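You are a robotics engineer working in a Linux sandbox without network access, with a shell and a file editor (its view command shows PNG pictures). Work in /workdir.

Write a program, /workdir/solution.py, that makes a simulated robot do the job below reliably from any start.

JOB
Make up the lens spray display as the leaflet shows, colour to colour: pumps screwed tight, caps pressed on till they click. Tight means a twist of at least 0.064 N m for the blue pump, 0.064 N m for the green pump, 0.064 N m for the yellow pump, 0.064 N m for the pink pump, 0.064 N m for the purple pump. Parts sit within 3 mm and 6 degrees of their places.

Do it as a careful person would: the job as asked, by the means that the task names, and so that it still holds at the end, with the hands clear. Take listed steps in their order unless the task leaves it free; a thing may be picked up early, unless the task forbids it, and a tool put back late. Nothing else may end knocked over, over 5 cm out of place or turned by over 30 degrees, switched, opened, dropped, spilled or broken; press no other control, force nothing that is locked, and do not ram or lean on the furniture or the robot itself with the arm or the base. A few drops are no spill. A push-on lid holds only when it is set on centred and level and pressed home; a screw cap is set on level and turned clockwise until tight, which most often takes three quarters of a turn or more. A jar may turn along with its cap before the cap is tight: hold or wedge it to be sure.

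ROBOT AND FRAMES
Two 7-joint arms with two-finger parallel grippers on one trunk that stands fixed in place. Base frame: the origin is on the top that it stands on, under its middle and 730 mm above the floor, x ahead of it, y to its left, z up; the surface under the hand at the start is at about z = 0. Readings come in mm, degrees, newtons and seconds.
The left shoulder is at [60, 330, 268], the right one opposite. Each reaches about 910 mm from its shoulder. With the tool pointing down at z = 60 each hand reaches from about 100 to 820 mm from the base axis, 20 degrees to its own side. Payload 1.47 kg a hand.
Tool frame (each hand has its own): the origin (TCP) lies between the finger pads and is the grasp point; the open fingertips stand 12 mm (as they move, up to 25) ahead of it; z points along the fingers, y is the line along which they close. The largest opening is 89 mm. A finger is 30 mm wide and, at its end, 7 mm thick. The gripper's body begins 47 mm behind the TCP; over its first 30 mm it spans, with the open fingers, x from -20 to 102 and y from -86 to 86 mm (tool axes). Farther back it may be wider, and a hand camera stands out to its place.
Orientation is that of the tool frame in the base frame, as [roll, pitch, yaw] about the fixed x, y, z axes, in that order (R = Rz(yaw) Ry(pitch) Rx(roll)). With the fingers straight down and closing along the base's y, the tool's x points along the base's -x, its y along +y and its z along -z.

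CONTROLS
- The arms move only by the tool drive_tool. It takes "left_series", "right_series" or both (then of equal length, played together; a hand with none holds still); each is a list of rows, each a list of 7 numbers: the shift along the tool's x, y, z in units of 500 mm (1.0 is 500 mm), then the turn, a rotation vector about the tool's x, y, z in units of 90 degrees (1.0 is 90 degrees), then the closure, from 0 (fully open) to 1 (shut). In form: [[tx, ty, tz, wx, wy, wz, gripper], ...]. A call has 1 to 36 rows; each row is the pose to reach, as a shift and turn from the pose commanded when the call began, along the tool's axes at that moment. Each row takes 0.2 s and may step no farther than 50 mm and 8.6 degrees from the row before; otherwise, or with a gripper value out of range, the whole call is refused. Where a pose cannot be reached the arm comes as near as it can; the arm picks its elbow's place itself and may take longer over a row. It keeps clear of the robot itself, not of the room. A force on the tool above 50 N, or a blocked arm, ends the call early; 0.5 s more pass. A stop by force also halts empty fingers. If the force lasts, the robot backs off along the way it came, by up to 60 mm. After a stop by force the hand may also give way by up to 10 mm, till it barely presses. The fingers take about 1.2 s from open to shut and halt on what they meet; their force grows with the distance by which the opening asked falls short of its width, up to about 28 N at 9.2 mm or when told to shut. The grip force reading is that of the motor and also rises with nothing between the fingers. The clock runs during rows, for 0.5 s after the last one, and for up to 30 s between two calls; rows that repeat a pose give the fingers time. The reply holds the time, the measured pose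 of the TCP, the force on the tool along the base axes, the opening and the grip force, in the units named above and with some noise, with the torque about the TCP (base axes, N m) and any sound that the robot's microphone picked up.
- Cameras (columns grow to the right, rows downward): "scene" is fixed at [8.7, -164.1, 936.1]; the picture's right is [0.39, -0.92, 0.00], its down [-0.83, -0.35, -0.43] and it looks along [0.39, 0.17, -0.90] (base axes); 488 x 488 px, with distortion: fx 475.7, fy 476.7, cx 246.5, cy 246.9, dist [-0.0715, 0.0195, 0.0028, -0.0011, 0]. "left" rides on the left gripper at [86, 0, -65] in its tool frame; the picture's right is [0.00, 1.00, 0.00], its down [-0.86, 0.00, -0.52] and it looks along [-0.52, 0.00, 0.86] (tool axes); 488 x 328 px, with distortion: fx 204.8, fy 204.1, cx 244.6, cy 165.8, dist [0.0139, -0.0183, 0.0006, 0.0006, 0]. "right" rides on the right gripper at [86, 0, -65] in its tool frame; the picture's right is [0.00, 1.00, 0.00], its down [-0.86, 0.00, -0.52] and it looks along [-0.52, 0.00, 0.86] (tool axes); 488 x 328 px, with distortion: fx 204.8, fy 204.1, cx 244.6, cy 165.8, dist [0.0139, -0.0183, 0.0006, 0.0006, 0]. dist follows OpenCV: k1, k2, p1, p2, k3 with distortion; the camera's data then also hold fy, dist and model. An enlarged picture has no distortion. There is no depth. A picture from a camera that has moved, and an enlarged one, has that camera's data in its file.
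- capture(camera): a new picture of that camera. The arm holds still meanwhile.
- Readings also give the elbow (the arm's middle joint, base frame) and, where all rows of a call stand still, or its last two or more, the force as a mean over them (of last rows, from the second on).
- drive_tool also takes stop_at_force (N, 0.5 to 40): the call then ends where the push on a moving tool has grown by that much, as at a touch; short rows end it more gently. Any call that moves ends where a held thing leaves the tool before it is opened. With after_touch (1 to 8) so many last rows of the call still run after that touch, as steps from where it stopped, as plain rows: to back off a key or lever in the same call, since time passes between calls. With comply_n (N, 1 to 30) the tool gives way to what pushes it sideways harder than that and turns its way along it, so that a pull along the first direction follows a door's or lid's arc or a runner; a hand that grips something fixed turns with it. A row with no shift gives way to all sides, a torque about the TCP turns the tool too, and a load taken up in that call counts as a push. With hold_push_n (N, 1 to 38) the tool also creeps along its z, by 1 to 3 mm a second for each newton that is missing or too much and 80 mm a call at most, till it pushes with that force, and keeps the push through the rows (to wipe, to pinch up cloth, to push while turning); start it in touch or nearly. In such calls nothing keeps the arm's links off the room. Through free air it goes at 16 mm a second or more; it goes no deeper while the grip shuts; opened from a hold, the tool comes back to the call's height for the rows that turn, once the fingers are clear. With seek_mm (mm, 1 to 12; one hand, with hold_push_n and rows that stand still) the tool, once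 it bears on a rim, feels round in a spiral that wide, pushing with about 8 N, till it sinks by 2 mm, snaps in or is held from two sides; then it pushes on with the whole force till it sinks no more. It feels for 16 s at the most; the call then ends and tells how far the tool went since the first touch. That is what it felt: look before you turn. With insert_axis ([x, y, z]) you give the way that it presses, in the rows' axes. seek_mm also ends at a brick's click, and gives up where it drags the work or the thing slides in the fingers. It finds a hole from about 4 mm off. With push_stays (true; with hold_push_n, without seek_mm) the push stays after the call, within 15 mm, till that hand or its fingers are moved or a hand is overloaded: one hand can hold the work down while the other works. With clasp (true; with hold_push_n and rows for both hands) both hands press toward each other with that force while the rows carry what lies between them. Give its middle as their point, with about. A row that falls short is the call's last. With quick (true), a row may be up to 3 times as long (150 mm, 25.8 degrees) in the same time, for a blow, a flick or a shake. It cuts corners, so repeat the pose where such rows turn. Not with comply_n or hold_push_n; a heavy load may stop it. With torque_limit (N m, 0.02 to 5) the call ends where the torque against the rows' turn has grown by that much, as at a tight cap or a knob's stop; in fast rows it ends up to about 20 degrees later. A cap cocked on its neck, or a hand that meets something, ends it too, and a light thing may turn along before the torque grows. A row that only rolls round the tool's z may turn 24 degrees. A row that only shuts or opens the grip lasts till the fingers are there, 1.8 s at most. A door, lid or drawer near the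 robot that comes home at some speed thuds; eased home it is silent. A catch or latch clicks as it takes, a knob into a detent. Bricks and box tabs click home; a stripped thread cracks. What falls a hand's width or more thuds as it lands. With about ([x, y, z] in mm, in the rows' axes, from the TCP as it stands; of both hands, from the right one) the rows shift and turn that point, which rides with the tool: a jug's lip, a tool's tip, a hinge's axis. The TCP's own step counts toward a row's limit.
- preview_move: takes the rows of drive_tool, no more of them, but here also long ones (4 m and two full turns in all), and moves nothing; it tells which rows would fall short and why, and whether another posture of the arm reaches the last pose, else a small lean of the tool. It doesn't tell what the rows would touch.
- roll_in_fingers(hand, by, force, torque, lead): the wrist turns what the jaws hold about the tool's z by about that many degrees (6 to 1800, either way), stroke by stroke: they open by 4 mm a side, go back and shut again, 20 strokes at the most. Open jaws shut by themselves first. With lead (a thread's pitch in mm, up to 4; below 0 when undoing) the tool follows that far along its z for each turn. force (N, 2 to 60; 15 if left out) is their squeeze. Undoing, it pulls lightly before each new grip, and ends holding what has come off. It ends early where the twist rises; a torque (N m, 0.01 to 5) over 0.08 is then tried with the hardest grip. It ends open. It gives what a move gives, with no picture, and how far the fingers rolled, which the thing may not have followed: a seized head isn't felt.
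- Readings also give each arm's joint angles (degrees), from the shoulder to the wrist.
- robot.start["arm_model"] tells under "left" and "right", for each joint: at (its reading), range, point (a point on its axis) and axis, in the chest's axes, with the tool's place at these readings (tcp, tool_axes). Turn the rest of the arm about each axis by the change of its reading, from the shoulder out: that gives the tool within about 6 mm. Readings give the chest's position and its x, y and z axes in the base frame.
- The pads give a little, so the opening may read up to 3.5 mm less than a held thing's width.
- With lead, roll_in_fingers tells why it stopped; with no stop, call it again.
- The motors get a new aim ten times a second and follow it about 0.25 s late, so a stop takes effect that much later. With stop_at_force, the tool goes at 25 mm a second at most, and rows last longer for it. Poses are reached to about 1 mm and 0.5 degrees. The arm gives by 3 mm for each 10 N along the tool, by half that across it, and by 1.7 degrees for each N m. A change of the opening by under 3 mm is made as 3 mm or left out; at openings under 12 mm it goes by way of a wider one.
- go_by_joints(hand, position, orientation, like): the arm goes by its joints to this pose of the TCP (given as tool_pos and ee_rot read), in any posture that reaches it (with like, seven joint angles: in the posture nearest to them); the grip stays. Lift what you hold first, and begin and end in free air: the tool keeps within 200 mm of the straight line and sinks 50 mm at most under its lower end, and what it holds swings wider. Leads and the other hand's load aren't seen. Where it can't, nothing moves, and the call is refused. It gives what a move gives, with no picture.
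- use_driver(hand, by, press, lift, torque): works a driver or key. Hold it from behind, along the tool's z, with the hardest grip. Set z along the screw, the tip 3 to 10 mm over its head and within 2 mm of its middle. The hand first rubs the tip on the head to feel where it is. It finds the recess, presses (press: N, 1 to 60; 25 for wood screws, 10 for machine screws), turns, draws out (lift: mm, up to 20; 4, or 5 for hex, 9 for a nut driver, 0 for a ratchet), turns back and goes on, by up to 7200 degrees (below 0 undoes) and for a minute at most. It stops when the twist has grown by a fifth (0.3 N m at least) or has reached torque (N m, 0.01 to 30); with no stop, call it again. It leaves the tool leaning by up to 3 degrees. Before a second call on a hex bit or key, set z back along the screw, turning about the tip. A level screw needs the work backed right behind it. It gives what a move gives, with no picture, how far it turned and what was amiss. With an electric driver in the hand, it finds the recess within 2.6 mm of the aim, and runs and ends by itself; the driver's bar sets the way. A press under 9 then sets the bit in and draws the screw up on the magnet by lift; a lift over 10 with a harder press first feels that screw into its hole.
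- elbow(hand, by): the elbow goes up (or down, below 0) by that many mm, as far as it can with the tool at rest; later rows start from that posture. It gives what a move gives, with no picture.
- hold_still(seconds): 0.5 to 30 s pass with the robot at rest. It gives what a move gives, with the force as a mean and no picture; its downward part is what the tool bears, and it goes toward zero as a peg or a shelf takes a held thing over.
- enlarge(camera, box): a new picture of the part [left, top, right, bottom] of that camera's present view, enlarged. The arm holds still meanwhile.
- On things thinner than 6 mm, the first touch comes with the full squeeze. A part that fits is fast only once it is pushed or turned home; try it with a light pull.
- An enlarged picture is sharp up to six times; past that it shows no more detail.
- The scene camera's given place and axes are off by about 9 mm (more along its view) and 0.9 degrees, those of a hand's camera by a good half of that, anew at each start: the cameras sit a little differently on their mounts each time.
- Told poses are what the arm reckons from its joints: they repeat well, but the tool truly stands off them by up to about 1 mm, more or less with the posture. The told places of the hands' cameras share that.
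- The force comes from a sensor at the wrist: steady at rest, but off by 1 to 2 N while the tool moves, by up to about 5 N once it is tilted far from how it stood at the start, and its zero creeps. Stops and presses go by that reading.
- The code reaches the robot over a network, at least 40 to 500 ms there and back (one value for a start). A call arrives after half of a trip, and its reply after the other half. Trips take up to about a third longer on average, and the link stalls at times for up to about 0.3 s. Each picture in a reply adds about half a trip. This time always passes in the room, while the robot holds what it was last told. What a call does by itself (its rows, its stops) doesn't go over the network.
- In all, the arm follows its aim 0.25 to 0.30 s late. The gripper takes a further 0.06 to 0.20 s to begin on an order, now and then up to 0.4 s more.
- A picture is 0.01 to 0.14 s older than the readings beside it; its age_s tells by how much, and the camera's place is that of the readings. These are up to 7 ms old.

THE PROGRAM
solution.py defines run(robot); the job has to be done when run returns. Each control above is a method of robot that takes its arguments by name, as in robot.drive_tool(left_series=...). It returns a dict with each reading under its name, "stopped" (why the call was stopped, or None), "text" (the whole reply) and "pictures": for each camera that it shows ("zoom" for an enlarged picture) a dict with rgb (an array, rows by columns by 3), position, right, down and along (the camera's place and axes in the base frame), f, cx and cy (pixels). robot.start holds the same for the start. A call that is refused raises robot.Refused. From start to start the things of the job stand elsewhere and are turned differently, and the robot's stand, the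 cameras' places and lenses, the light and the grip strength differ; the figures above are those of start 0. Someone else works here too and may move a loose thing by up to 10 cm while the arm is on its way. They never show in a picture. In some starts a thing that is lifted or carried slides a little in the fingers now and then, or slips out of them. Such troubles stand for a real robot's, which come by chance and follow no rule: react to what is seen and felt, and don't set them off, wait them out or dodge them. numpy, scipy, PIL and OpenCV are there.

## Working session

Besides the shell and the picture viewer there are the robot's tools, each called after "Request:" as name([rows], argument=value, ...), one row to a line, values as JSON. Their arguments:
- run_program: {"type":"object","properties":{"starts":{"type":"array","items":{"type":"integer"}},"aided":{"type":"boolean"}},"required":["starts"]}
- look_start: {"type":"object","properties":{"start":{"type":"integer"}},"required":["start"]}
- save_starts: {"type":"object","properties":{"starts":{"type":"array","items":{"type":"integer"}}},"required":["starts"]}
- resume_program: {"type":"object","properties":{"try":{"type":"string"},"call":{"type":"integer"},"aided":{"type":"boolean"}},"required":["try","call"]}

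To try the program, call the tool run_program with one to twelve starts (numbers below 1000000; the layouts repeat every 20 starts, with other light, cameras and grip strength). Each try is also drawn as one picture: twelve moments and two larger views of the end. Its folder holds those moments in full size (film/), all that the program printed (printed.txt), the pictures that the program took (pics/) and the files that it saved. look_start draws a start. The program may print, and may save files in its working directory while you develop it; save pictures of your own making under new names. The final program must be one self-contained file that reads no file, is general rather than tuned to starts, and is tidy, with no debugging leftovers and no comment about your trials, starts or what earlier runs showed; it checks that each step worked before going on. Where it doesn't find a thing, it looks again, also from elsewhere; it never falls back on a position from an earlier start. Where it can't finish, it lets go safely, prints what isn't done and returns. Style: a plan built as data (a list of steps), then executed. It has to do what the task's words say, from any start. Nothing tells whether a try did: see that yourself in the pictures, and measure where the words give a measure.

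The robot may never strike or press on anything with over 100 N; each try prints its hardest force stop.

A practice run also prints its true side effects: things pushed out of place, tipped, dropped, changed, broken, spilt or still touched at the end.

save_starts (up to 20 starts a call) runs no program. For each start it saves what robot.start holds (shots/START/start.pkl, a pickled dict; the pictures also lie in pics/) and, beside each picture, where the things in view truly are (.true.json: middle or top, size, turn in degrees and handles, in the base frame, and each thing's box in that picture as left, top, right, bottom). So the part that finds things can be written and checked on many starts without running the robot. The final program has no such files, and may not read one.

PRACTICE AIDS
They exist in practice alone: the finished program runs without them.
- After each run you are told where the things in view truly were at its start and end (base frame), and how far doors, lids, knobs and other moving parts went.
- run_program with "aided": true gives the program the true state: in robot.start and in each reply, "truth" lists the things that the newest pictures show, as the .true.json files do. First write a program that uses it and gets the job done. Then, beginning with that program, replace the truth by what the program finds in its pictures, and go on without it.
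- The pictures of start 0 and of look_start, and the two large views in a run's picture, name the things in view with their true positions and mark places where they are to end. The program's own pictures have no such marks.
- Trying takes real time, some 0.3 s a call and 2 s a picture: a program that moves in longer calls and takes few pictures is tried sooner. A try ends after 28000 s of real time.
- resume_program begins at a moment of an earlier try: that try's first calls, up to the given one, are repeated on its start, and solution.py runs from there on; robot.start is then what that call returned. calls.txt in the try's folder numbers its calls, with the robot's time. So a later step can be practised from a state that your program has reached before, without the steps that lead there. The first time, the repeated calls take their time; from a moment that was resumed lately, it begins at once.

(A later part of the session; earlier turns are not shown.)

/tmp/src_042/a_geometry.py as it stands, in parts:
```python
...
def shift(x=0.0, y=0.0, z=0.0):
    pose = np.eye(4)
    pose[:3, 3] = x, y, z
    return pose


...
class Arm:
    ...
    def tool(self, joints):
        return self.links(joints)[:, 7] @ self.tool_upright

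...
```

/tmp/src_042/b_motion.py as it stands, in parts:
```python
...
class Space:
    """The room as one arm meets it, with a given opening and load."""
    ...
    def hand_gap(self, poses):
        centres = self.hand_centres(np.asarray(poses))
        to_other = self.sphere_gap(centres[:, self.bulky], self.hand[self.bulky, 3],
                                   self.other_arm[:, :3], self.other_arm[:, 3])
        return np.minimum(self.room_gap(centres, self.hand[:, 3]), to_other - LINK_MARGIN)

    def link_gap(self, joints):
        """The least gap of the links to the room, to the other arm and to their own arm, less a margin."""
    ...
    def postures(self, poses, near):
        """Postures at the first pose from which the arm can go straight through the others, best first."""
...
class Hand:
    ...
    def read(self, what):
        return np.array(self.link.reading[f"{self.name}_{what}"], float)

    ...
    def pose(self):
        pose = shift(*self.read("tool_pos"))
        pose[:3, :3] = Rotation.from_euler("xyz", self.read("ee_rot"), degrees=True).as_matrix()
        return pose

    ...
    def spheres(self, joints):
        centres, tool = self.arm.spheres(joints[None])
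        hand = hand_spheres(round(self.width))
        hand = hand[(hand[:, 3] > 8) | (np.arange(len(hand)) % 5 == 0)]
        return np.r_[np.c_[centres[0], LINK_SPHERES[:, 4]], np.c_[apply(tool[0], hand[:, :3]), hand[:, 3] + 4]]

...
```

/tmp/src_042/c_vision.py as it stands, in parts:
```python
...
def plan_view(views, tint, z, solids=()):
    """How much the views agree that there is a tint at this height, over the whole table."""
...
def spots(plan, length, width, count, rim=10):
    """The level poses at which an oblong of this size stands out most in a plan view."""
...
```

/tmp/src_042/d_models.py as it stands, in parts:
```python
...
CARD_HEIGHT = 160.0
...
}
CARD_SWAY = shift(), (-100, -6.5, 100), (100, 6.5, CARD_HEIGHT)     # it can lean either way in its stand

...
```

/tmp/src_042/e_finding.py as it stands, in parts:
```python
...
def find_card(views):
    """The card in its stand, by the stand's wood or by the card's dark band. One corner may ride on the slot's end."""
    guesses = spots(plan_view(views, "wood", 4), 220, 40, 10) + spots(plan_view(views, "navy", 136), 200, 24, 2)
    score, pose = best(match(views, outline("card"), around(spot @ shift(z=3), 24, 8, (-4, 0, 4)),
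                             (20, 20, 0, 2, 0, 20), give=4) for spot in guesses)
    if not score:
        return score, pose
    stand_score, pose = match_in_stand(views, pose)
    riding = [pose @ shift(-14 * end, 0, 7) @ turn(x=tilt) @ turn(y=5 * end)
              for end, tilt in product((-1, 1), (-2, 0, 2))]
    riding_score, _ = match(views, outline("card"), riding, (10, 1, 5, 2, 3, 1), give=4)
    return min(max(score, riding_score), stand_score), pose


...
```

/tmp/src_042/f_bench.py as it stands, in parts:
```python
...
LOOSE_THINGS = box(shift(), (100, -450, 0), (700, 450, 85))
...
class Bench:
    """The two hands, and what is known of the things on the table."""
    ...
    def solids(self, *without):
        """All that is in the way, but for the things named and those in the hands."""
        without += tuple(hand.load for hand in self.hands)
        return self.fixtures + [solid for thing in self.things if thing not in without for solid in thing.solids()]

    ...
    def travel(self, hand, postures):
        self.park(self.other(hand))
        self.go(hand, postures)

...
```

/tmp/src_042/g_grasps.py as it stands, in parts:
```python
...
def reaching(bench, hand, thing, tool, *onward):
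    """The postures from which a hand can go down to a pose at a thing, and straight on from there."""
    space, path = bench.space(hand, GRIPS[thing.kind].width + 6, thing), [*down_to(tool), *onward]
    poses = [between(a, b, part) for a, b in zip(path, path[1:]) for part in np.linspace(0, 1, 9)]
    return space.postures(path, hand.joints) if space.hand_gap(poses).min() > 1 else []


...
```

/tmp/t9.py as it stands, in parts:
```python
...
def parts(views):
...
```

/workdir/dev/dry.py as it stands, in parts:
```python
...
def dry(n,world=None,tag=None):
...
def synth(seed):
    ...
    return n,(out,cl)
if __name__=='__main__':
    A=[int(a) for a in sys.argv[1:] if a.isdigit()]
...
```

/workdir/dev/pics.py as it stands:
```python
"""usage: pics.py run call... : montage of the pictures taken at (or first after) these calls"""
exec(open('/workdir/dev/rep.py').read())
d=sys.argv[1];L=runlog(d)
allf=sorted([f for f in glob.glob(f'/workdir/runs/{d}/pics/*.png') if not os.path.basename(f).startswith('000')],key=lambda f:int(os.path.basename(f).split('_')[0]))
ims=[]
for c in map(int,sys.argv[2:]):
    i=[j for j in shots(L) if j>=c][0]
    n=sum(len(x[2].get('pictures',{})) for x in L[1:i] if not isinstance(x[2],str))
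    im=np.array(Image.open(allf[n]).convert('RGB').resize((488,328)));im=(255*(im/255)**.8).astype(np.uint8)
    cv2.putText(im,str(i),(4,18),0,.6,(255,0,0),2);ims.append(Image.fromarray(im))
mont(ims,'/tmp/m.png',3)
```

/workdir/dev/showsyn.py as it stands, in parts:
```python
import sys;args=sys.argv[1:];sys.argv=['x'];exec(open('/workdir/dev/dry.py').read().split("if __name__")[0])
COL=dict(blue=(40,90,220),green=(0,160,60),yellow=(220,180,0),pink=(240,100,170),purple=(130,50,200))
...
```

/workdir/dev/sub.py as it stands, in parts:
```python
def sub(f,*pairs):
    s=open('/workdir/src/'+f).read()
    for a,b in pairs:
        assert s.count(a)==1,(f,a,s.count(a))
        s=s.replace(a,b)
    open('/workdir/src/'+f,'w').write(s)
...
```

```bash
cd /workdir; cat src/g_grasps.py src/h_handling.py
```

```text
# ---------------------------------------------------------------- choosing grasps

@dataclass
class Grip:
    """How a kind of thing is held: its width, the heights on its axis at which the pads may meet it, how far
    the fingers may reach past that point, the turn after which it is the same again, the tool's most lean, how
    far off its middle it is held (the card, so that the camera sees its end), and how far past its axis the
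    fingertips go at least."""
    width: float
    heights: tuple
    depths: tuple
    period: int
    most_lean: float = 62.0
    off_middle: float = 0.0
    least_reach: float = 3.0


GRIPS = {"bottle": Grip(28, (58, 48), (17, 11, 7), 90, least_reach=-4),
         "pump": Grip(23, (8, 13), (9.2, 6, 4), 15),
         "cap": Grip(20, (16, 20), (10, 7.5, 5), 15),
         "card": Grip(3, (150,), (30,), 180, 12, 45),
         "holder": Grip(44, (46,), (14,), 180, 32)}
AMPLE_GAP, LEAST_GAP = 4.0, 1.5


def grasps(thing, pose):
    """Ways to hold a thing at a pose: the tool's poses in the thing's frame, and what each has against it."""
    grip, up = GRIPS[thing.kind], pose[2, :3]
    if abs(up[2]) < 0.7:
        rolls = (0,) if thing.kind == "bottle" else (0, -7.5, 7.5, -15, 15)
        facing = 90 * round(heading(up) / 90) if thing.kind == "bottle" else heading(up)
        turns = [(facing + half + roll, abs(roll)) for half in (0, 180) for roll in rolls]
    else:
        turns = [(angle, 0) for angle in range(0, 360, grip.period)]
    poses, costs = [], []
    for (angle, roll), tilt in product(turns, range(-180, 180, 10)):
        attitude = turn(z=angle) @ shift(-grip.off_middle) @ aim(0, tilt)
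        down = -up @ attitude[:3, :3]
        if down[2] < np.cos(np.radians(grip.most_lean)):
            continue
        for (k, height), (j, depth) in product(enumerate(grip.heights), enumerate(grip.depths)):
            snug = np.sign(down[0]) * max(0, 15 - depth / max(2 * abs(down[0]), 1e-3))
            for aside in [snug] + [aside for aside in (-9, 9) if abs(aside - snug) > 4]:
                behind = (depth - 15 * abs(down[0]) + aside * down[0]) / down[2]
                if behind > grip.least_reach or aside == snug:
                    poses.append(shift(z=height) @ attitude @ shift(-aside, 0, behind - fingertip(grip.width)))
                    costs.append(roll + 4 * k + 6 * j + (15 + 3 * max(0, 3 - behind)) * (aside != snug))
    return np.array(poses), np.array(costs, float)


def spins(thing, pose):
    """The poses at which a thing looks the same as at this one."""
    return np.array([pose @ turn(z=angle) for angle in range(0, 360, GRIPS[thing.kind].period)])


def leaning(tools):
    """What the tool's lean has against each of its poses."""
    angles = np.degrees(np.arccos(np.clip(-tools[..., 2, 2], -1, 1)))
    return np.where(angles < 95, angles ** 2 / 500, np.inf)


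def crowding(solids, thing, tools, least_gap):
    """What the lack of room has against each pose of the tool at a thing."""
    gaps = Space(None, solids, NO_ARM, GRIPS[thing.kind].width + 6, WRIST).hand_gap(tools)
    return np.where(gaps > least_gap, 3 * np.maximum(0, 7 - gaps) + 0.3 * np.maximum(0, 20 - gaps), np.inf)


def hiding(bench, thing, tools, points):
    """What each pose of the tool has against it if its camera would not see the point from above there."""
    cameras = shift(z=HOVER) @ tools @ bench.hands[0].mount
    _, down, depth = np.einsum("nab,na->bn", cameras[:, :3, :3], points - cameras[:, :3, 3])
    return 30 * (abs(down) > 0.72 * depth) + 10 * ~unhidden(cameras[:, :3, 3] - (0, 0, 40), points, bench.solids(thing))


def down_to(tool):
    """The way from the air to a pose: straight down, but along the fingers where the mast hangs over the table."""
    slanted = norm(tool[:2, 3]) < 135 and tool[2, 2] < -0.6
    back = tool[:3, 2] / tool[2, 2] if slanted else np.array([0, 0, 1])
    return [shift(*back * HOVER) @ tool, tool]


def reaching(bench, hand, thing, tool, *onward):
    """The postures from which a hand can go down to a pose at a thing, and straight on from there."""
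    space, path = bench.space(hand, GRIPS[thing.kind].width + 6, thing), [*down_to(tool), *onward]
    poses = [between(a, b, part) for a, b in zip(path, path[1:]) for part in np.linspace(0, 1, 9)]
    return space.postures(path, hand.joints) if space.hand_gap(poses).min() > 1 else []


def best_of_each_attitude(tools, costs):
    """The numbers of the usable poses, best first, with no more than three that are turned alike."""
    order, counts = [], Counter()
    for k in np.argsort(costs)[:np.isfinite(costs).sum()]:
        counts[attitude := tuple(tools[k, :3, :3].round(2).flat)] += 1
        if counts[attitude] <= 3:
            order.append(k)
    return order


@dataclass
class Way:
    hand: Hand
    grasp: np.ndarray
    goal: np.ndarray


def best_way(bench, thing, goals, least_gap, start=None):
    """The best hand, grasp and goal to take a thing from its place, or from start, to one of the goals."""
    holding = [hand for hand in bench.hands if hand.load is thing and start is None]
    start = thing.pose if start is None else start
    holds, costs = (holding[0].grasp[None], np.zeros(1)) if holding else grasps(thing, start)
    costs = costs + leaning(goals @ holds[:, None]).min(1)
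    holds, costs = holds[np.isfinite(costs)], costs[np.isfinite(costs)]
    if len(holds) and not holding:
        picks = start @ holds
        costs += leaning(picks) + crowding(bench.solids(thing), thing, picks, least_gap)
        costs += hiding(bench, thing, picks, start[:3, 3] + (0, 0, 5))
        for failed in thing.failed:
            steps = inverse(failed) @ picks
            costs += 25 * (norm(rotvec(steps)) < 18)
            costs[(norm(rotvec(steps)) < 5) & (norm(steps[:, :3, 3]) < 4)] = np.inf
    order = best_of_each_attitude(holds, costs)[:120]
    if not order:
        return None
    places = (goals @ holds[order, None]).reshape(-1, 4, 4)
    mouths = np.tile(goals[:, :3, 3] + (0, 0, 3 if thing.kind == "pump" else 21), (len(order), 1))
    totals = np.repeat(costs[order], len(goals)) + crowding(bench.solids(thing), thing, places, least_gap)
    totals += leaning(places) - np.repeat(leaning(places).reshape(len(order), -1).min(1), len(goals))
    totals += hiding(bench, thing, places, mouths)
    known = {}

    def reaches(hand, tool):
        key = hand.name, *np.round(tool[:3, 3] / 60), *np.round(tool[:3, :3].ravel() * 5)
        if key not in known and len(known) < 160:
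            known[key] = len(reaching(bench, hand, thing, tool)) > 0
        return known.get(key, False)

    hands = holding or bench.nearer_first(start, goals[0])
    totals = totals + 5 * np.arange(len(hands))[:, None]
    for rank, k in zip(*np.unravel_index(np.argsort(totals, axis=None)[:np.isfinite(totals).sum()], totals.shape)):
        hand, grasp = hands[rank], holds[order[k // len(goals)]]
        ends = [places[k]] if holding else [start @ grasp, places[k]]
        if all(reaches(hand, end) for end in ends) and all(len(reaching(bench, hand, thing, end)) for end in ends):
            return Way(hand, grasp, goals[k % len(goals)])
    return None


def best_opening(bench, hand, thing, tool):
    """The opening that leaves the fingers most room, both to the thing and to what stands round it."""
    width = GRIPS[thing.kind].width
    room = {width + 2 * play: min(play, bench.space(hand, width + 2 * play, thing).hand_gap([tool])[0])
            for play in (3, 4.5, 6, 8, 12)}
    return max(14.0, max(room, key=lambda opening: room[opening] + opening / 20))


def pick_costs(solids, part, least_gap):
    """The tool's poses at which a part could be taken, best first, and what each has against it."""
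    holds, costs = grasps(part, part.pose)
    picks = part.pose @ holds
    costs += leaning(picks) + np.minimum(leaning(holds), 30) + crowding(solids, part, picks, least_gap)
    order = np.argsort(costs)[:np.isfinite(costs).sum()]
    return picks[order], costs[order]


def open_spots(bench, part):
    """Spots of the open table, and the room round each; those with most come first."""
    free = np.ones((len(TABLE_Y), len(TABLE_X)), np.uint8)
    for pose, half, _ in bench.solids(part):
        corners = apply(pose, list(product(*zip(-half, half))))[:, :2] - (TABLE_X[0], TABLE_Y[0])
        cv2.fillConvexPoly(free, cv2.convexHull((corners / GRID).round().astype(np.int32)), 0)
    x, y = np.meshgrid(TABLE_X, TABLE_Y)
    room = cv2.distanceTransform(free, cv2.DIST_L2, 5) * GRID * ((x > 160) & (x < 500) & (abs(y) < 310))
    merit = np.minimum(room, 80) - np.hypot(x - 280, y) / 25
    for _ in range(5):
        k = merit.argmax()
        merit[np.hypot(x - x.flat[k], y - y.flat[k]) < 70] = -np.inf
        yield x.flat[k], y.flat[k], room.flat[k]


def resting_places(bench, part):
    """Poses at which a part could rest on the open table."""
    for x, y, room in open_spots(bench, part):
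        for stance in STANCES.get(part.kind, ())[:2]:
            lying = stance.rest[2, 2] < 0.5
            if stance.rest[2, 3] < BLOCK_HEIGHT and room > (46 if lying else 32):
                for yaw in (180, 225, 135, 270, 90)[:5 if lying else 1]:
                    yield flat(x, y, yaw) @ shift(12 * (part.kind == "pump")) @ stance.rest


def slides(bench):
    """The poses to which the holder can be slid without touching anything."""
    holder, space = bench.holder, Space(None, bench.solids(bench.holder), NO_ARM, 0)
    rim = mark(oblong(270, 44), 12, "wood").point
    moves = np.array([flat(x, y, yaw) for x, y, yaw in
                      product(range(-160, 161, 20), range(-80, 81, 8), (0, -6, 6, -14, 14))])
    travel = norm(apply_all(moves, rim) - rim).max(1)
    first_gap = space.room_gap(apply(holder.pose, rim)[None], np.zeros(len(rim)))[0]
    for part in (1, 0.5, 0.15, 0.75, 0.3):
        poses = holder.pose @ np.array([between(shift(), move, part) for move in moves])
        gaps = space.room_gap(apply_all(poses, rim), np.zeros(len(rim)))
        clear = gaps > np.minimum(3.5, first_gap - 0.7 + 0.08 * part * travel)
        moves, travel = moves[clear], travel[clear]
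    return holder.pose @ moves, travel


# ---------------------------------------------------------------- taking and putting down

def take(bench, way, thing, *onward):
    """Goes over a thing, looks where it is now, and shuts the fingers on it."""
    hand, planned = way.hand, thing.pose @ way.grasp
    hand.grip(best_opening(bench, hand, thing, planned))
    bench.travel(hand, reaching(bench, hand, thing, planned, *onward))
    views = (bench.look_with_both if is_lying_pump(thing) else bench.look)(hand, apply(thing.pose, thing.corners))
    bench.refind(thing, views)
    bench.watch(views, thing)
    tool = thing.pose @ way.grasp
    if thing.lost or differ(planned, tool, 10, 10):
        raise Trouble(f"the {thing} is not where it was")
    if bench.space(hand, hand.width, thing).hand_gap([tool])[0] < 0.5:
        raise Trouble(f"there is less room round the {thing} than it seemed")
    if hand.line(*down_to(tool), stop_at_force=5)["stopped"]:
        if differ(hand.pose, tool, 3, 2):
            thing.failed, thing.lost = (*thing.failed, tool), True
            raise Trouble(f"the hand did not get down to the {thing}")
        hand.rise(1.5)
    error, opening = inverse(tool) @ hand.pose, hand.width
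    hand.grip(0)
    if not fills(thing, hand):
        thing.failed, thing.lost = (*thing.failed, tool), True
        hand.grip(opening)
        raise Trouble(f"the fingers did not shut on the {thing} as they should")
    hand.load, hand.grasp = thing, way.grasp @ shift(error[0, 3], 0, error[2, 3])


def fills(thing, hand):
    """Whether the fingers stand as they do when they hold this thing."""
    width = GRIPS[thing.kind].width
    return max(1.2, width - 4) < hand.width < width + 2.5


def lift(bench, way, thing):
    take(bench, way, thing)
    for rider in bench.riders(thing):
        rider.base = None
    expect_free(way.hand.line(down_to(way.hand.pose)[0]))
    check_load(way.hand)


def bring(bench, hand, goals):
    """Carries the load to where it hangs over the best of the goals, and gives that goal."""
    part = hand.load
    way = best_way(bench, part, goals, AMPLE_GAP) or best_way(bench, part, goals, LEAST_GAP)
    if way is None:
        raise Trouble(f"the {part} cannot be put there as it is held")
    bench.travel(hand, reaching(bench, hand, part, way.goal @ hand.grasp))
    return way.goal


def check_load(hand):
    if not fills(hand.load, hand):
        raise Trouble(f"the {hand.load} has left the fingers")


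def note_slide(bench, hand):
    """Looks from two sides how the load sits in the fingers by now."""
    views = bench.look_with_both(hand, apply(hand.load_pose, hand.load.corners))
    hand.grasp = match_in_hand(views[1::2], hand.load, hand.pose, hand.grasp, bench.solids())


def let_go(bench, hand, pose):
    """Opens the fingers on a load that has come to rest at a pose, and draws the hand back."""
    thing = hand.load
    hand.grip(best_opening(bench, hand, thing, hand.pose))
    bench.move(thing, pose)
    hand.load, thing.failed = None, ()
    expect_free(hand.rise(HOVER))


def put_down(bench, hand, goals):
    """Sets the load down at one of the goals, and looks how it has come to rest."""
    part, goal = hand.load, bring(bench, hand, goals)
    check_load(hand)
    bench.watch(bench.look(hand))
    end = goal @ hand.grasp
    if not hand.line(shift(z=HOVER) @ end, shift(z=15) @ end, stop_at_force=4)["stopped"]:
        hand.line(shift(z=-12) @ end, pace=2, stop_at_force=2.5)
    if hand.height > end[2, 3] + 25:
        part.pose = None
        raise Trouble(f"the {part} met something before it was down")
    let_go(bench, hand, goal)
    bench.refind(part, bench.look(hand, apply(goal, part.corners)), SURE)


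def unload(bench, hand):
    """Frees a hand: its load goes where it came from or to an open place, if need be just as it is held."""
    part = hand.load
    places = [part.pose] + [place for place in islice(resting_places(bench, part), 10) if bench.rng.random() < 0.6]
    goals = np.reshape([spins(part, place) for place in places if place is not None], (-1, 4, 4))
    if not len(goals) or best_way(bench, part, goals, LEAST_GAP) is None:
        goals = np.array([flat(x, y) @ aim(yaw) @ inverse(hand.grasp)
                          for x, y, _ in open_spots(bench, part) for yaw in range(0, 360, 90)])
        low = min(apply(goals[0], part.corners)[:, 2].min(), (goals[0] @ hand.grasp)[2, 3] - 27)
        goals = shift(z=1 - low) @ goals
    put_down(bench, hand, goals)


def lay_aside(bench, part, least_gap, onward=None):
    """Moves a part to an open place, one from which it can go on to the onward goals; tells whether it could."""
    if not len(pick_costs(bench.solids(part), part, least_gap)[0]):
        return False
    for place in islice(resting_places(bench, part), 14):
        goals = spins(part, place)
        way = best_way(bench, part, goals, least_gap)
        if way and (onward is None or part.pose[2, 2] < -0.7 or best_way(bench, part, onward, least_gap, place)):
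            lift(bench, way, part)
            put_down(bench, way.hand, goals)
            return True
    return False


def slide_holder(bench, goal):
    """Slides the pump holder over the table; tells whether a hand could."""
    holder = bench.holder
    way = best_way(bench, holder, goal[None], LEAST_GAP)
    if way is None or not len(reaching(bench, way.hand, holder, holder.pose @ way.grasp, goal @ way.grasp)):
        return False
    hand = way.hand
    take(bench, way, holder, goal @ way.grasp)
    if bench.holder_home is None:
        bench.holder_home = holder.pose
    hand.rise(2.5)
    hand.line(shift(z=2.5) @ goal @ hand.grasp, pace=5, turn_pace=1.5, stop_at_force=7)
    hand.rise(-3)
    let_go(bench, hand, flat(*hand.load_pose[:2, 3], heading(hand.load_pose[:, 0])))
    views = bench.look(hand)
    bench.refind(holder, views)
    bench.watch(views, holder)
    return True


def make_room(bench, part, least_gap):
    """Moves the holder or a loose part that keeps the fingers from a part; tells whether it did."""
    holder = bench.holder
    picks, costs = (values[:60] for values in pick_costs(bench.solids(part, holder), part, least_gap))
    loose = [other for other in bench.parts.values() if not (other.base or other.lost)]
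    carries = any(other.pose[2, 3] > HOLDER_HEIGHT - 5 for other in loose)
    if len(picks) and not carries and np.isinf(crowding(holder.solids(), part, picks, least_gap)).any():
        poses, travel = slides(bench)
        totals = travel / 12 + [(costs + crowding(holder.solids(pose), part, picks, least_gap)).min() for pose in poses]
        for k in np.argsort(totals)[:4]:
            if np.isfinite(totals[k]) and travel[k] and slide_holder(bench, poses[k]):
                return True
    loose.sort(key=lambda other: norm(other.pose[:3, 3] - part.pose[:3, 3]))
    for other in [other for other in loose if other is not part][:2]:
        if len(pick_costs(bench.solids(part, other), part, least_gap)[0]) and lay_aside(bench, other, least_gap):
            return True
    return False


def fetch(bench, part, goals, insist):
    """Takes up a part so that it can go to one of the goals, and gives the hand. If it is hard to get at,
    that is put off, unless insist is set: then it is first laid elsewhere, or room is made."""
    for hand in bench.hands:
        if hand.load is part:
            return hand
    if part.lost:
        raise Trouble(f"the {part} is not found")
    for least_gap in (AMPLE_GAP, LEAST_GAP):
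        for _ in range(3):
            if way := best_way(bench, part, goals, least_gap):
                lift(bench, way, part)
                return way.hand
            if not insist:
                raise Trouble(f"the {part} is hard to get at")
            if part is bench.card:
                break
            if not lay_aside(bench, part, least_gap, goals) and not make_room(bench, part, least_gap):
                break
    raise Trouble(f"no hand can get at the {part}")


# ---------------------------------------------------------------- fitting parts to the display

@dataclass
class Seat:
    """How high over its pocket's floor a kind of part is let go, how far it has gone in by then, and by how much
    it may stop short of that.

    A stout part that meets a rim feels round for the opening. A slender one would tip in the fingers;
    it is raised and tried again a little to one side, the way it can slide between the pads."""
    height: float
    depth: float
    slack: float = 10.0
    feels: bool = True
    asides: tuple = (0, 0, 0)


SEATS = {"bottle": Seat(0, 20),
         "pump": Seat(BOTTLE_HEIGHT, TUBE_LENGTH, 4.5, False, (0, 4, -4)),
         "cap": Seat(SHOULDER + COLLAR_HEIGHT, PUMP_HEIGHT - COLLAR_HEIGHT)}


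def seat_of(part):
    """Where a part is let go, in the block's frame."""
    return SLOT if part.kind == "card" else POCKETS[part.colour] @ shift(z=SEATS[part.kind].height)


def sight_block(bench, hand, views):
    """The block's pose as the hand that took the views has to take it, the arm's own small errors included.
    Where they show it poorly, the other hand looks too."""
    block = bench.block
    if match_in_place(views, block, bench.hiders(block))[0] < SURE:
        bench.refind(block, views + bench.look(bench.other(hand), apply(block.pose, block.corners)), 0.25)
    else:
        bench.refind(block, views)
    if block.lost:
        raise Trouble("the block is not where it was")
    return fit(views, block.edges, block.pose, (2, 2, 0.7, 0.15, 0.15, 1), (2.5, 1.5, 1), bench.hiders(block))


def hang_over_seat(bench, hand):
    """Carries the load over its seat, wherever the block is by now; gives its goal in the block's frame."""
    for _ in range(3):
        before = bench.block.pose
        goal = inverse(before) @ bring(bench, hand, spins(hand.load, before @ seat_of(hand.load)))
        views = bench.look(hand)
        sight_block(bench, hand, views)
        bench.watch(views, bench.block)
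        if not differ(before, bench.block.pose, 10, 5):
            return goal
    raise Trouble("the block does not stay in its place")


def insert(bench, hand):
    """Lowers the load into its seat till it bears; gives its pose there and what was heard."""
    part, seat = hand.load, SEATS[hand.load.kind]
    goal = hang_over_seat(bench, hand)
    for aside in seat.asides:
        over = shift(z=seat.depth + 10) @ bench.block.pose @ goal
        above = shift(z=max(0, hand.height - (over @ hand.grasp)[2, 3])) @ over
        if hand.line(above @ hand.grasp, over @ hand.grasp, stop_at_force=4)["stopped"]:
            hand.rise(10)
        check_load(hand)
        views = bench.look(hand, np.vstack([apply(shift(z=z) @ over, part.corners) for z in (0, -25)]))
        pose = sight_block(bench, hand, views) @ goal
        end = pose @ hand.grasp
        end[:3, 3] += apply(turn(z=heading(end[:, 1]) - 90), (aside, 0, 0))
        heard = hand.line(shift(z=seat.depth + 5) @ end, shift(z=-7) @ end, pace=2.5, stop_at_force=3)["text"]

        def is_short(by):
            return hand.height > end[2, 3] + by and "snap" not in heard

        if seat.feels and is_short(seat.depth / 2):
            heard += hand.rise(end[2, 3] - 7 - hand.height, pace=2, stop_at_force=7)["text"]
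        if seat.feels and is_short(seat.depth / 2):
            down = (-hand.pose[2, :3]).tolist()
            heard += hand.drive([hand.pose] * 3, hold_push_n=5, seek_mm=3, insert_axis=down)["text"]
            heard += hand.rise(end[2, 3] - 7 - hand.height, pace=2.5, stop_at_force=3)["text"]
        check_load(hand)
        if not is_short(seat.slack):
            return bench.block.pose @ goal, heard
        hand.rise(end[2, 3] + seat.depth + 12 - hand.height, pace=10)
        if part.kind == "bottle":
            note_slide(bench, hand)
    raise Trouble(f"the {part} does not go into its place")


def offset_from(bench, views, block_pose, part):
    """How well a part on the block is seen at its pose, and how much higher than that it stands."""
    pose = block_pose @ inverse(bench.block.pose) @ part.pose
    guesses = [pose @ shift(z=z) for z in np.arange(-3, 13, 1.5)]
    score, found = match(views, outline(part.kind, part.colour, pale="any"), guesses, (0.6, 0.6, 3, 1, 1, 1),
                         bench.hiders(part), 1.2)
    return score, (inverse(pose) @ found)[2, 3]


def is_seated(bench, views, block_pose, part):
    """Whether a part is seen to sit on the block where it should."""
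    score, height = offset_from(bench, views, block_pose, part)
    return score > UNLIKELY and abs(height) < 6
```

```bash
cd /workdir; python3 - <<'E'
exec(open('/workdir/dev/sub.py').read())
sub('e_finding.py',('spots(plan_view(views, "wood", 4), 220, 40, 10) + spots(plan_view(views, "navy", 136), 200, 24, 2)','spots(plan_view(views, "wood", 4), 220, 40, 30) + spots(plan_view(views, "navy", 136), 200, 24, 10)'))
E
cat > /tmp/t19.py <<'E'
import sys;sys.argv=['x']
exec(open('/workdir/dev/dry.py').read().replace("if __name__=='__main__'","if 0"))
import traceback
np.set_printoptions(precision=1,suppress=True,linewidth=200)
og=Bench.go
def go(self,hand,postures):
    try: return og(self,hand,postures)
    except Trouble:
        print([f.name for f in traceback.extract_stack()[-6:-1]],hand.load,hand.joints,hand.pose[:3,3],len(postures))
        for p in postures[:3]:
            T=hand.arm.tool(p[None])[0];print('   ',p,T[:3,3],T[:3,2])
            other=self.other(hand)
            sp=Space(hand.arm, self.solids() + [LOOSE_THINGS], other.spheres(other.joints), hand.width)
            print('   ',sp.hand_gap([T]),sp.link_gap(p[None]),self.parts['pump','purple'].pose[:3,3])
        raise
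Bench.go=go
n,w=synth(319);dry(n,w,'s319')
E
python3 /tmp/t19.py | cut -c1-250 | head -30
```

```text
['fetch', 'lift', 'w', 'take', 'travel'] None [ 38.3 -43.6 -19.1 135.5 -22.1  90.9 115.2] [330.1 326.5 321.1] 14
    [ 75.7  41.   -3.2  87.6 -71.7  30.8 100.4] [ 331.7 -352.7  132.9] [ 0.7 -0.4 -0.6]
    [13.3] [9.2] [ 345.7 -361.3   11.4]
    [ 73.   41.    0.5  87.4 -74.   32.4 101. ] [ 331.7 -352.7  132.9] [ 0.7 -0.4 -0.6]
    [13.3] [9.2] [ 345.7 -361.3   11.4]
    [ 71.2  41.1   2.9  87.3 -75.6  33.4 101.4] [ 331.7 -352.7  132.9] [ 0.7 -0.4 -0.6]
    [13.3] [9.2] [ 345.7 -361.3   11.4]
['fetch', 'lift', 'w', 'take', 'travel'] None [ 38.3 -43.6 -19.1 135.5 -22.1  90.9 115.2] [330.1 326.5 321.1] 14
    [ 75.7  41.   -3.2  87.6 -71.7  30.8 100.4] [ 331.7 -352.7  132.9] [ 0.7 -0.4 -0.6]
    [13.3] [9.2] [ 345.7 -361.3   11.4]
    [ 73.   41.    0.5  87.4 -74.   32.4 101. ] [ 331.7 -352.7  132.9] [ 0.7 -0.4 -0.6]
    [13.3] [9.2] [ 345.7 -361.3   11.4]
    [ 71.2  41.1   2.9  87.3 -75.6  33.4 101.4] [ 331.7 -352.7  132.9] [ 0.7 -0.4 -0.6]
    [13.3] [9.2] [ 345.7 -361.3   11.4]
['fetch', 'lift', 'w', 'take', 'travel'] None [ 38.3 -43.6 -19.1 135.5 -22.1  90.9 115.2] [330.1 326.5 321.1] 14
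    [ 75.7  41.   -3.2  87.6 -71.7  30.8 100.4] [ 331.7 -352.7  132.9] [ 0.7 -0.4 -0.6]
    [13.3] [9.2] [ 345.7 -361.3   11.4]
    [ 73.   41.    0.5  87.4 -74.   32.4 101. ] [ 331.7 -352.7  132.9] [ 0.7 -0.4 -0.6]
    [13.3] [9.2] [ 345.7 -361.3   11.4]
    [ 71.2  41.1   2.9  87.3 -75.6  33.4 101.4] [ 331.7 -352.7  132.9] [ 0.7 -0.4 -0.6]
    [13.3] [9.2] [ 345.7 -361.3   11.4]
['fetch', 'lift', 'w', 'take', 'travel'] None [ 38.3 -43.6 -19.1 135.5 -22.1  90.9 115.2] [330.1 326.5 321.1] 14
    [ 75.7  41.   -3.2  87.6 -71.7  30.8 100.4] [ 331.7 -352.7  132.9] [ 0.7 -0.4 -0.6]
    [13.3] [9.2] [ 345.7 -361.3   11.4]
    [ 73.   41.    0.5  87.4 -74.   32.4 101. ] [ 331.7 -352.7  132.9] [ 0.7 -0.4 -0.6]
    [13.3] [9.2] [ 345.7 -361.3   11.4]
    [ 71.2  41.1   2.9  87.3 -75.6  33.4 101.4] [ 331.7 -352.7  132.9] [ 0.7 -0.4 -0.6]
    [13.3] [9.2] [ 345.7 -361.3   11.4]
['fetch', 'lift', 'w', 'take', 'travel'] None [ 38.3 -43.6 -19.1 135.5 -22.1  90.9 115.2] [330.1 326.5 321.1] 14
    [ 75.7  41.   -3.2  87.6 -71.7  30.8 100.4] [ 331.7 -352.7  132.9] [ 0.7 -0.4 -0.6]
```

```bash
cd /workdir; python3 - <<'E'
exec(open('/workdir/dev/sub.py').read())
sub('h_handling.py',('''    bench.travel(hand, reaching(bench, hand, thing, planned, *onward))
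    views''','''    try:
        bench.travel(hand, reaching(bench, hand, thing, planned, *onward))
    except Trouble:
        thing.failed += (planned,)
        raise
    views'''))
E
python3 /tmp/t19.py | cut -c1-400 | tail -12; cat /tmp/t11.py /tmp/t12.py; cat src/a_geometry.py
```

```text
['fetch', 'lift', 'w', 'take', 'travel'] None [ 38.3 -43.6 -19.1 135.5 -22.1  90.9 115.2] [330.1 326.5 321.1] 14
    [ 75.7  41.   -3.2  87.6 -71.7  30.8 100.4] [ 331.7 -352.7  132.9] [ 0.7 -0.4 -0.6]
    [13.3] [9.2] [ 345.7 -361.3   11.4]
    [ 73.   41.    0.5  87.4 -74.   32.4 101. ] [ 331.7 -352.7  132.9] [ 0.7 -0.4 -0.6]
    [13.3] [9.2] [ 345.7 -361.3   11.4]
    [ 71.2  41.1   2.9  87.3 -75.6  33.4 101.4] [ 331.7 -352.7  132.9] [ 0.7 -0.4 -0.6]
    [13.3] [9.2] [ 345.7 -361.3   11.4]
s319 cpu 14 sim 610 ok | blue pump:l 10/80 g10.0/6.7; yellow pump:l 20/70 g10.2/6.8; pink pump:l 10/80 g10.0/6.7; !fit pump (purple pump): the left arm finds no way there; purple pump:r 10/80 g10.0/6.7
exec(open('/workdir/dev/bench_of.py').read())
np.set_printoptions(precision=1,suppress=True,linewidth=200)
d='041_start1009';L=runlog(d)
for j in range(127,136):
    a,k,r=L[j]
    if 'left_tool_pos' in r: print(j,a,r['t'],r['left_tool_pos'],r['left_ee_rot'],r['left_contact_force'],r['left_moment'],r['left_joint angles'],r['stopped'])
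print([l for l in L[133][2]['text'].split('\n') if not l.startswith(('left_','right_'))])
b,F=bench_of(d);h=b.hands[0];r=L[133][2];q=np.array(r['left_joint angles'])
T=shift(*r['left_tool_pos']);T[:3,:3]=Rotation.from_euler('xyz',r['left_ee_rot'],degrees=True).as_matrix()
for n,s in [(str(t),t.solids()) for t in b.things if t.kind not in('bottle','cap','pump')]+[(f'fix{k}',[s]) for k,s in enumerate(b.fixtures)]:
    S=Space(h.arm,s,NO_ARM,32);hg=S.hand_gap([T])[0];c,_=h.arm.spheres(q[None]);m=h.arm.sphere_link>=3;lg=S.room_gap(c[:,m],LINK_SPHERES[m,4])[0]
    if min(hg,lg)<39: print(n,round(hg,1),round(lg,1))
exec(open('/workdir/dev/bench_of.py').read())
np.set_printoptions(precision=1,suppress=True,linewidth=200)
d='042_start50009';L=runlog(d)
for j in range(191,199):
    a,k,r=L[j]
    if 'left_tool_pos' in r: print(j,a,r['t'],r['left_tool_pos'],r['left_ee_rot'],r['left_contact_force'],r['left_moment'],r['left_joint angles'],r['stopped'])
print([l for l in L[197][2]['text'].split('\n') if not l.startswith(('left_','right_'))])
b,F=bench_of('041_start1009');h=b.hands[0];r=L[197][2];q=np.array(r['left_joint angles'])
T=shift(*r['left_tool_pos']);T[:3,:3]=Rotation.from_euler('xyz',r['left_ee_rot'],degrees=True).as_matrix()
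for n,s in [(str(t),t.solids()) for t in b.things if t.kind not in('bottle','cap','pump')]+[(f'fix{k}',[s]) for k,s in enumerate(b.fixtures)]:
    S=Space(h.arm,s,NO_ARM,32);hg=S.hand_gap([T])[0];c,_=h.arm.spheres(q[None]);m=h.arm.sphere_link>=3;lg=S.room_gap(c[:,m],LINK_SPHERES[m,4])[0]
    if min(hg,lg)<39: print(n,round(hg,1),round(lg,1))
"""Makes up the lens spray display: bottles, pumps, caps and header card.

Lengths are in mm, angles in degrees, forces in N. A pose is a 4 x 4 matrix in the base frame.
"""
from collections import Counter
from contextlib import suppress
from dataclasses import dataclass
from functools import lru_cache
from itertools import islice, product

import cv2
import numpy as np
from scipy.ndimage import gaussian_filter1d
from scipy.spatial.transform import Rotation

HANDS = ("left", "right")
COLOURS = ("blue", "green", "yellow", "pink", "purple")


class Trouble(Exception):
    """A step did not go as planned; it may be tried again."""


# ---------------------------------------------------------------- poses

def shift(x=0.0, y=0.0, z=0.0):
    pose = np.eye(4)
    pose[:3, 3] = x, y, z
    return pose


def turn(x=0.0, y=0.0, z=0.0):
    """The turn by a rotation vector."""
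    pose = np.eye(4)
    pose[:3, :3] = Rotation.from_rotvec([x, y, z], degrees=True).as_matrix()
    return pose


def inverse(pose):
    return np.linalg.inv(pose)


def apply(pose, points):
    return np.asarray(points, float) @ pose[:3, :3].T + pose[:3, 3]


def apply_all(poses, points):
    return points @ poses[:, :3, :3].transpose(0, 2, 1) + poses[:, None, :3, 3]


def rotvec(pose):
    return Rotation.from_matrix(pose[..., :3, :3]).as_rotvec(degrees=True)


def norm(v):
    return np.linalg.norm(v, axis=-1)


def heading(v):
    return float(np.degrees(np.arctan2(v[1], v[0])))


def lean(pose):
    """How far the pose's z is from upright."""
    return float(np.degrees(np.arccos(np.clip(pose[2, 2], -1, 1))))


def roll_pitch_yaw(pose):
    yaw, pitch = heading(pose[:, 0]), heading((norm(pose[:2, 0]), -pose[2, 0]))
    return [heading((turn(y=-pitch) @ turn(z=-yaw) @ pose)[1:3, 1]), pitch, yaw]


def wrap(angle, period=360.0):
    return (angle + period / 2) % period - period / 2


def flat(x, y, yaw=0.0, z=0.0):
    return shift(x, y, z) @ turn(z=yaw)


def between(a, b, part):
    """The pose that lies a part of the way from a to b."""
    step = inverse(a) @ b
    return a @ shift(*step[:3, 3] * part) @ turn(*rotvec(step) * part)


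def differ(a, b, mm, degrees):
    step = inverse(a) @ b
    return norm(step[:3, 3]) > mm or norm(rotvec(step)) > degrees


def aim(yaw=0.0, tilt=0.0):
    """Fingers down, camera looking toward yaw; tilt swings the fingers toward the camera's side."""
    return turn(z=yaw) @ turn(y=180 + tilt)


# ---------------------------------------------------------------- the arms

FULL_OPENING = 89.0
CAMERA_PLACE = np.array([86.0, 0, -65])

# Spheres round the links of the outstretched arm: link, x, y, z from the shoulder, radius.
LINK_SPHERES = np.array(
    [(0, 0, 0, z, 50) for z in (-235, -195, -155, -115)]
    + [(1, 0, 0, z, 50) for z in (-75, -35, 0)]
    + [(2, 0, y, z, 48) for y, z in ((45, 0), (85, 0), (85, 55), (80, 110), (40, 110), (0, 110), (0, 155))]
    + [(3, x, 0, z, 48) for x, z in ((0, 200), (25, 245), (52, 293))]
    + [(4, x, y, z, 45) for x, y, z in ((52, -45, 293), (52, -85, 293), (15, -85, 335), (-25, -80, 380),
                                       (-25, -40, 380), (-25, 0, 380), (-25, 0, 425))]
    + [(5, -25, y, z, r) for y, z, r in ((0, 470, 42), (-25, 515, 38), (-60, 550, 34), (-70, 590, 34), (-60, 635, 42))]
    + [(6, x, 0, z, 43) for x, z in ((-25, 635), (-65, 635), (-101, 610), (-101, 650), (-101, 690))]
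    + [(7, -101, 0, 730, 42)], float)


def fingertip(width):
    """How far the fingertips stand ahead of the TCP at this opening."""
    return float(np.sqrt(55.0 ** 2 - (width / 2 - 8.9) ** 2) - 30.0)


@lru_cache(maxsize=None)
def hand_spheres(width):
    """Spheres that fill the gripper at this opening: x, y, z in the tool frame, radius."""
    tip, pad = fingertip(width), width / 2
    knuckle = np.array([pad + 11, tip - 46])
    elbow = np.array([np.interp(width, (0, 40, 89), (40, 61, 78)), np.interp(width, (0, 40, 89), (-46, -48, -65))])
    half = [(x, pad + 3.5, tip - z, 3.5) for x in np.linspace(-12.5, 12.5, 5) for z in (3.5, 9, 16, 24, 32, 39)]
    half += [(x, pad + y, tip - 0.5, 0.5) for x in (-14.5, 14.5) for y in (0.5, 6.5)]
    half += [(x, pad + 9, tip - z, 4.5) for x in (-4, 4) for z in (13, 21, 29, 37)]
    half += [(x, *knuckle, 8) for x in (-8, 8)]
    half += [(0, *(knuckle + (elbow - knuckle) * k), 9) for k in (0.33, 0.66, 1.0)]
    half += [(0, (elbow[0] + 50) / 2, elbow[1] - 14, 10), (0, 33, -66, 23), (0, 28, -95, 29), (0, 15, -125, 36)]
    half += [(-45, 7, z, 17) for z in (-88, -108)]
    middle = [(0, 0, -66, 23), (0, 0, -95, 29), (91, 0, -79, 24), (50, 0, -110, 9), (66, 0, -100, 9)]
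    return np.array(half + [(x, -y, z, r) for x, y, z, r in half] + middle, float)


class Arm:
    """Forward and inverse kinematics of one arm, for many postures at once."""

    def __init__(self, model, chest):
        axes = np.array(model["axis"]) @ chest[:3, :3].T
        axes /= norm(axes)[:, None]
        points = apply(chest, model["point"])
        self.set_joints(axes, points)
        upright = self.links(-np.array([model["at"]]))[0]
        tool = chest @ shift(*model["tcp"])
        tool[:3, :3] = Rotation.from_matrix(chest[:3, :3] @ np.transpose(model["tool_axes"])).as_matrix()
        self.tool_upright = upright[7] @ tool
        self.set_joints(np.einsum("jab,jb->ja", upright[:7, :3, :3], axes),
                        np.array([apply(link, point) for link, point in zip(upright, points)]))
        self.low, self.high = np.transpose(model["range"])
        self.shoulder = self.points[0]
        self.side = np.sign(self.shoulder[1] - chest[1, 3])
        self.sphere_link = LINK_SPHERES[:, 0].astype(int)
        self.sphere_centres = self.shoulder + LINK_SPHERES[:, 1:4] * (1, -self.side, 1) @ chest[:3, :3].T

    def set_joints(self, axes, points):
        self.axes, self.points = axes, points
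        self.twists = np.zeros((7, 4, 4))
        self.twists[:, :3, :3] = np.cross(np.eye(3), axes[:, None])
        self.twists[:, :3, 3] = np.cross(points, axes)

    def links(self, joints):
        """For each posture, how the base and the seven links have moved from the outstretched arm."""
        angles = np.radians(joints)[..., None, None]
        steps = np.eye(4) + np.sin(angles) * self.twists + (1 - np.cos(angles)) * (self.twists @ self.twists)
        chain = [np.broadcast_to(np.eye(4), (len(joints), 4, 4))]
        for j in range(7):
            chain.append(chain[-1] @ steps[:, j])
        return np.stack(chain, 1)

    def tool(self, joints):
        return self.links(joints)[:, 7] @ self.tool_upright

    def spheres(self, joints):
        """The centres of the link spheres, and the tool's pose, for each posture."""
        links = self.links(joints)
        moved = links[:, self.sphere_link]
        centres = np.einsum("nsab,sb->nsa", moved[..., :3, :3], self.sphere_centres) + moved[..., :3, 3]
        return centres, links[:, 7] @ self.tool_upright

    def slack(self, joints):
        """How far each posture is from the nearest end of a joint's range."""
        return np.minimum(joints - self.low, self.high - joints).min(-1)

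    def solve(self, poses, seeds, rounds=40, ease=0.0):
        """Postures near the seeds that reach the poses, and which of them do. Ease leads off the joints' ends."""
        joints = np.array(seeds, float)
        middle, span = (self.low + self.high) / 2, (self.high - self.low) / 2
        for k in range(rounds + 1):
            links = self.links(joints)
            tool = links[:, 7] @ self.tool_upright
            error = np.c_[(poses[..., :3, 3] - tool[:, :3, 3]) / 300,
                          np.radians(rotvec(poses[..., :3, :3] @ tool[:, :3, :3].transpose(0, 2, 1)))]
            if k == rounds:
                return joints, norm(error) < 2e-3
            axes = np.einsum("njab,jb->nja", links[:, :7, :3, :3], self.axes)
            points = np.einsum("njab,jb->nja", links[:, :7, :3, :3], self.points) + links[:, :7, :3, 3]
            jacobian = np.concatenate([np.cross(axes, tool[:, None, :3, 3] - points) / 300, axes], 2)
            pull = -ease * ((joints - middle) / span) ** 5 * (k < rounds - 6)
            error -= np.einsum("nja,nj->na", jacobian, pull)
            gram = jacobian.transpose(0, 2, 1) @ jacobian + 1e-3 * np.eye(6)
            step = np.degrees((jacobian @ np.linalg.solve(gram, error[..., None]))[..., 0] + pull)
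            step /= np.maximum(1, abs(step).max(1) / 25)[:, None]
            joints = np.clip(joints + step, self.low + 2, self.high - 2)
```

```bash
cd /workdir; python3 /tmp/t11.py; python3 /tmp/t12.py; cat dev/bench_of.py; python3 dev/pics.py 042_start50009 193 194 195 196
```

```text
127 drive_tool 244.7 [334.0, -37.9, 173.7] [-179.5, -0.4, 95.2] [0.1, 0.1, -0.2] [-0.02, 0.02, 0.0] [55.7, 1.9, -2.5, 124.0, 0.4, 54.7, 148.1] None
128 go_by_joints 248.2 [506.1, -154.3, 127.7] [179.8, 0.1, -26.1] [0.1, 0.1, 0.2] [-0.02, 0.03, -0.01] [49.8, 43.2, -3.9, 71.3, 3.1, 65.7, 19.6] None
133 drive_tool 251.3 [504.1, -154.3, 118.1] [-179.7, 0.0, -26.0] [-0.1, 0.3, -1.2] [-0.02, 0.01, 0.01] [50.2, 43.4, -3.9, 72.5, 2.7, 64.2, 20.1] stopped in row 2 (left hand): the force on the tool changed by as much as was asked; the commanded pose now lies on the row's line, as far along as the tool got
134 drive_tool 252.8 [504.3, -153.7, 218.9] [-179.8, -0.2, -26.0] [0.1, -0.1, -0.7] [0.02, 0.03, 0.0] [49.6, 40.3, -3.6, 61.2, 2.1, 78.5, 20.5] None
135 drive_tool 254.7 [504.4, -153.9, 219.8] [-179.8, -0.3, -26.0] [0.2, 0.1, -0.1] [-0.02, 0.06, 0.0] [49.6, 40.3, -3.6, 61.1, 2.1, 78.5, 20.5] None
['t: 251.3', "left joints allow a turn about the tool's z of: [210.0, -170.0]", 'chest position: [-0.1, -0.0, 267.8]', 'chest axes: [[1.0, 0.0, -0.0001], [0.0, 1.0, 0.0], [0.0001, 0.0, 1.0]]', "stopped in row 2 (left hand): the force on the tool changed by as much as was asked; the commanded pose now lies on the row's line, as far along as the tool got"]
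card -0.5 40.0
191 drive_tool 357.3 [333.1, -36.8, 175.4] [-179.9, -0.3, 95.2] [-0.4, -0.3, -0.2] [0.04, -0.07, 0.0] [60.7, 1.4, -7.4, 124.4, 0.2, 54.6, 148.4] None
192 go_by_joints 360.9 [506.1, -153.1, 127.2] [-180.0, -0.1, -26.2] [-0.4, 0.0, -0.3] [0.0, -0.07, 0.01] [48.9, 42.8, -2.4, 72.0, 1.8, 65.1, 20.2] None
197 drive_tool 364.5 [504.6, -154.1, 120.5] [179.9, -0.1, -25.6] [-0.3, -0.4, 0.3] [0.03, -0.05, 0.01] [49.0, 43.0, -2.3, 72.8, 1.9, 64.0, 20.8] stopped in row 2 (left hand): the force on the tool changed by as much as was asked; the commanded pose now lies on the row's line, as far along as the tool got
198 drive_tool 366.3 [504.5, -154.7, 221.3] [-180.0, 0.0, -25.6] [-0.4, -0.4, 0.2] [0.06, -0.06, 0.01] [48.7, 40.6, -2.1, 60.2, 1.4, 79.1, 21.2] None
['t: 364.5', "left joints allow a turn about the tool's z of: [210.0, -170.0]", 'chest position: [-0.3, 0.1, 267.9]', 'chest axes: [[1.0, 0.0, 0.0], [0.0, 1.0, 0.0], [0.0, 0.0, 1.0]]', "stopped in row 2 (left hand): the force on the tool changed by as much as was asked; the commanded pose now lies on the row's line, as far along as the tool got"]
card 1.0 40.0
"""a Bench as it stood after the survey of a traced run"""
exec(open('/workdir/dev/rep.py').read())
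from fake import Fake
import copy,warnings;warnings.simplefilter('ignore')
def bench_of(d):
    L=runlog(d);H={n:FH(n) for n in HANDS};V=[view_at(d,L,i,H) for i in shots(L)[:24]]
    F=Fake(globals(),copy.deepcopy(L[0][2]));b=Bench(F);keep=Bench.tour
    Bench.tour=lambda s:[V];survey(b);Bench.tour=keep
    for h in b.hands: h.mount=H[h.name].mount;F.set(h.name,h.parking)
    b.link.reading=dict(F.r);return b,F
```

View /tmp/m.png

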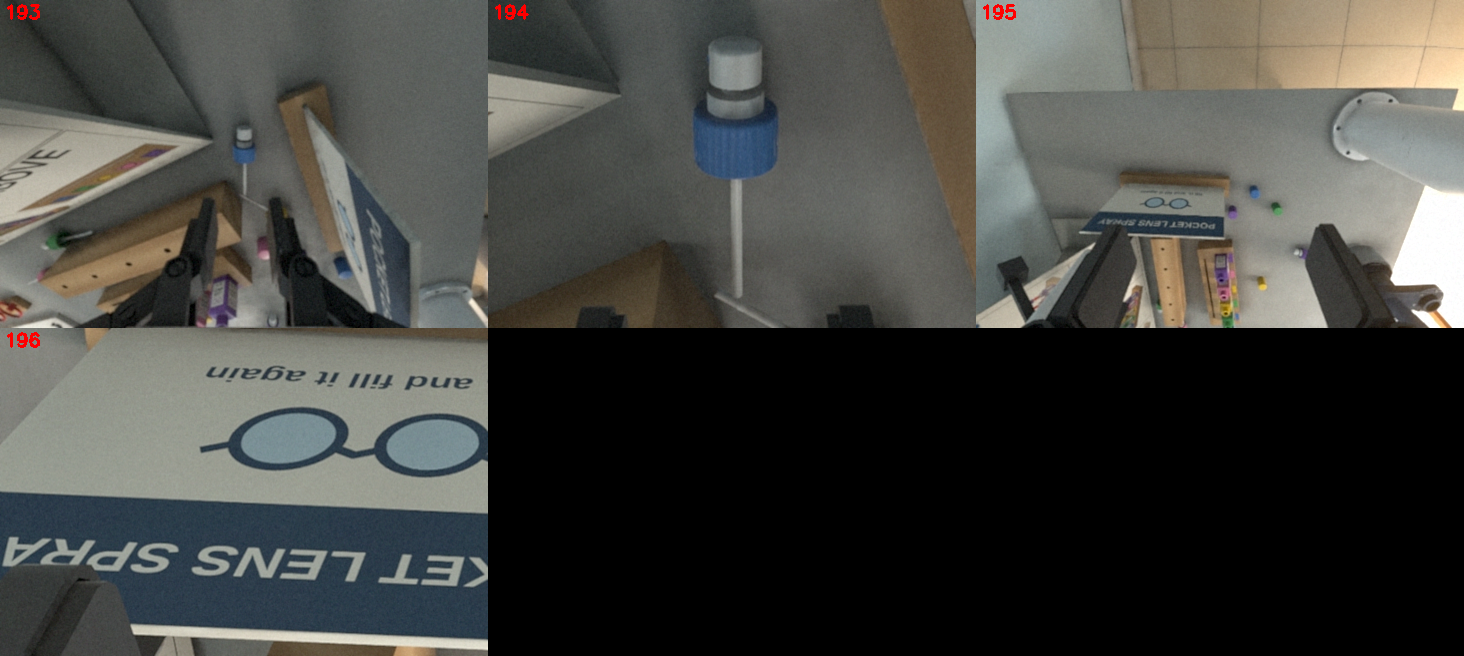

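```bash
cd /workdir; python3 - <<'E'
exec(open('/workdir/dev/sub.py').read())
sub('d_models.py',('CARD_SWAY = shift(), (-100, -6.5, 100), (100, 6.5, CARD_HEIGHT)     #','CARD_SWAY = shift(), (-100, -9.5, 100), (100, 9.5, CARD_HEIGHT)     #'))
E
export OMP_NUM_THREADS=1; (python3 dev/dry.py 0 1 2 3 4 5 6 7 8 9 > /tmp/dA.txt 2>&1 & python3 dev/dry.py 10 11 12 13 14 15 16 17 18 19 > /tmp/dB.txt 2>&1; wait); cut -c1-330 /tmp/dA.txt /tmp/dB.txt
```

```text
Traceback (most recent call last):
  File "/workdir/dev/dry.py", line 95, in <module>
    for n in A or WORLD: dry(n)
                         ~~~^^^
  File "/workdir/dev/dry.py", line 8, in dry
    th,cl=world or WORLD[n];st=copy.deepcopy({k:v for k,v in load(n)[0][2].items() if k!='pictures'});F=Fake(globals(),st);state={'turn':0,'w':0};notes=[]
                   ~~~~~^^^
KeyError: 0
Traceback (most recent call last):
  File "/workdir/dev/dry.py", line 95, in <module>
    for n in A or WORLD: dry(n)
                         ~~~^^^
  File "/workdir/dev/dry.py", line 8, in dry
    th,cl=world or WORLD[n];st=copy.deepcopy({k:v for k,v in load(n)[0][2].items() if k!='pictures'});F=Fake(globals(),st);state={'turn':0,'w':0};notes=[]
                   ~~~~~^^^
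KeyError: 10
```

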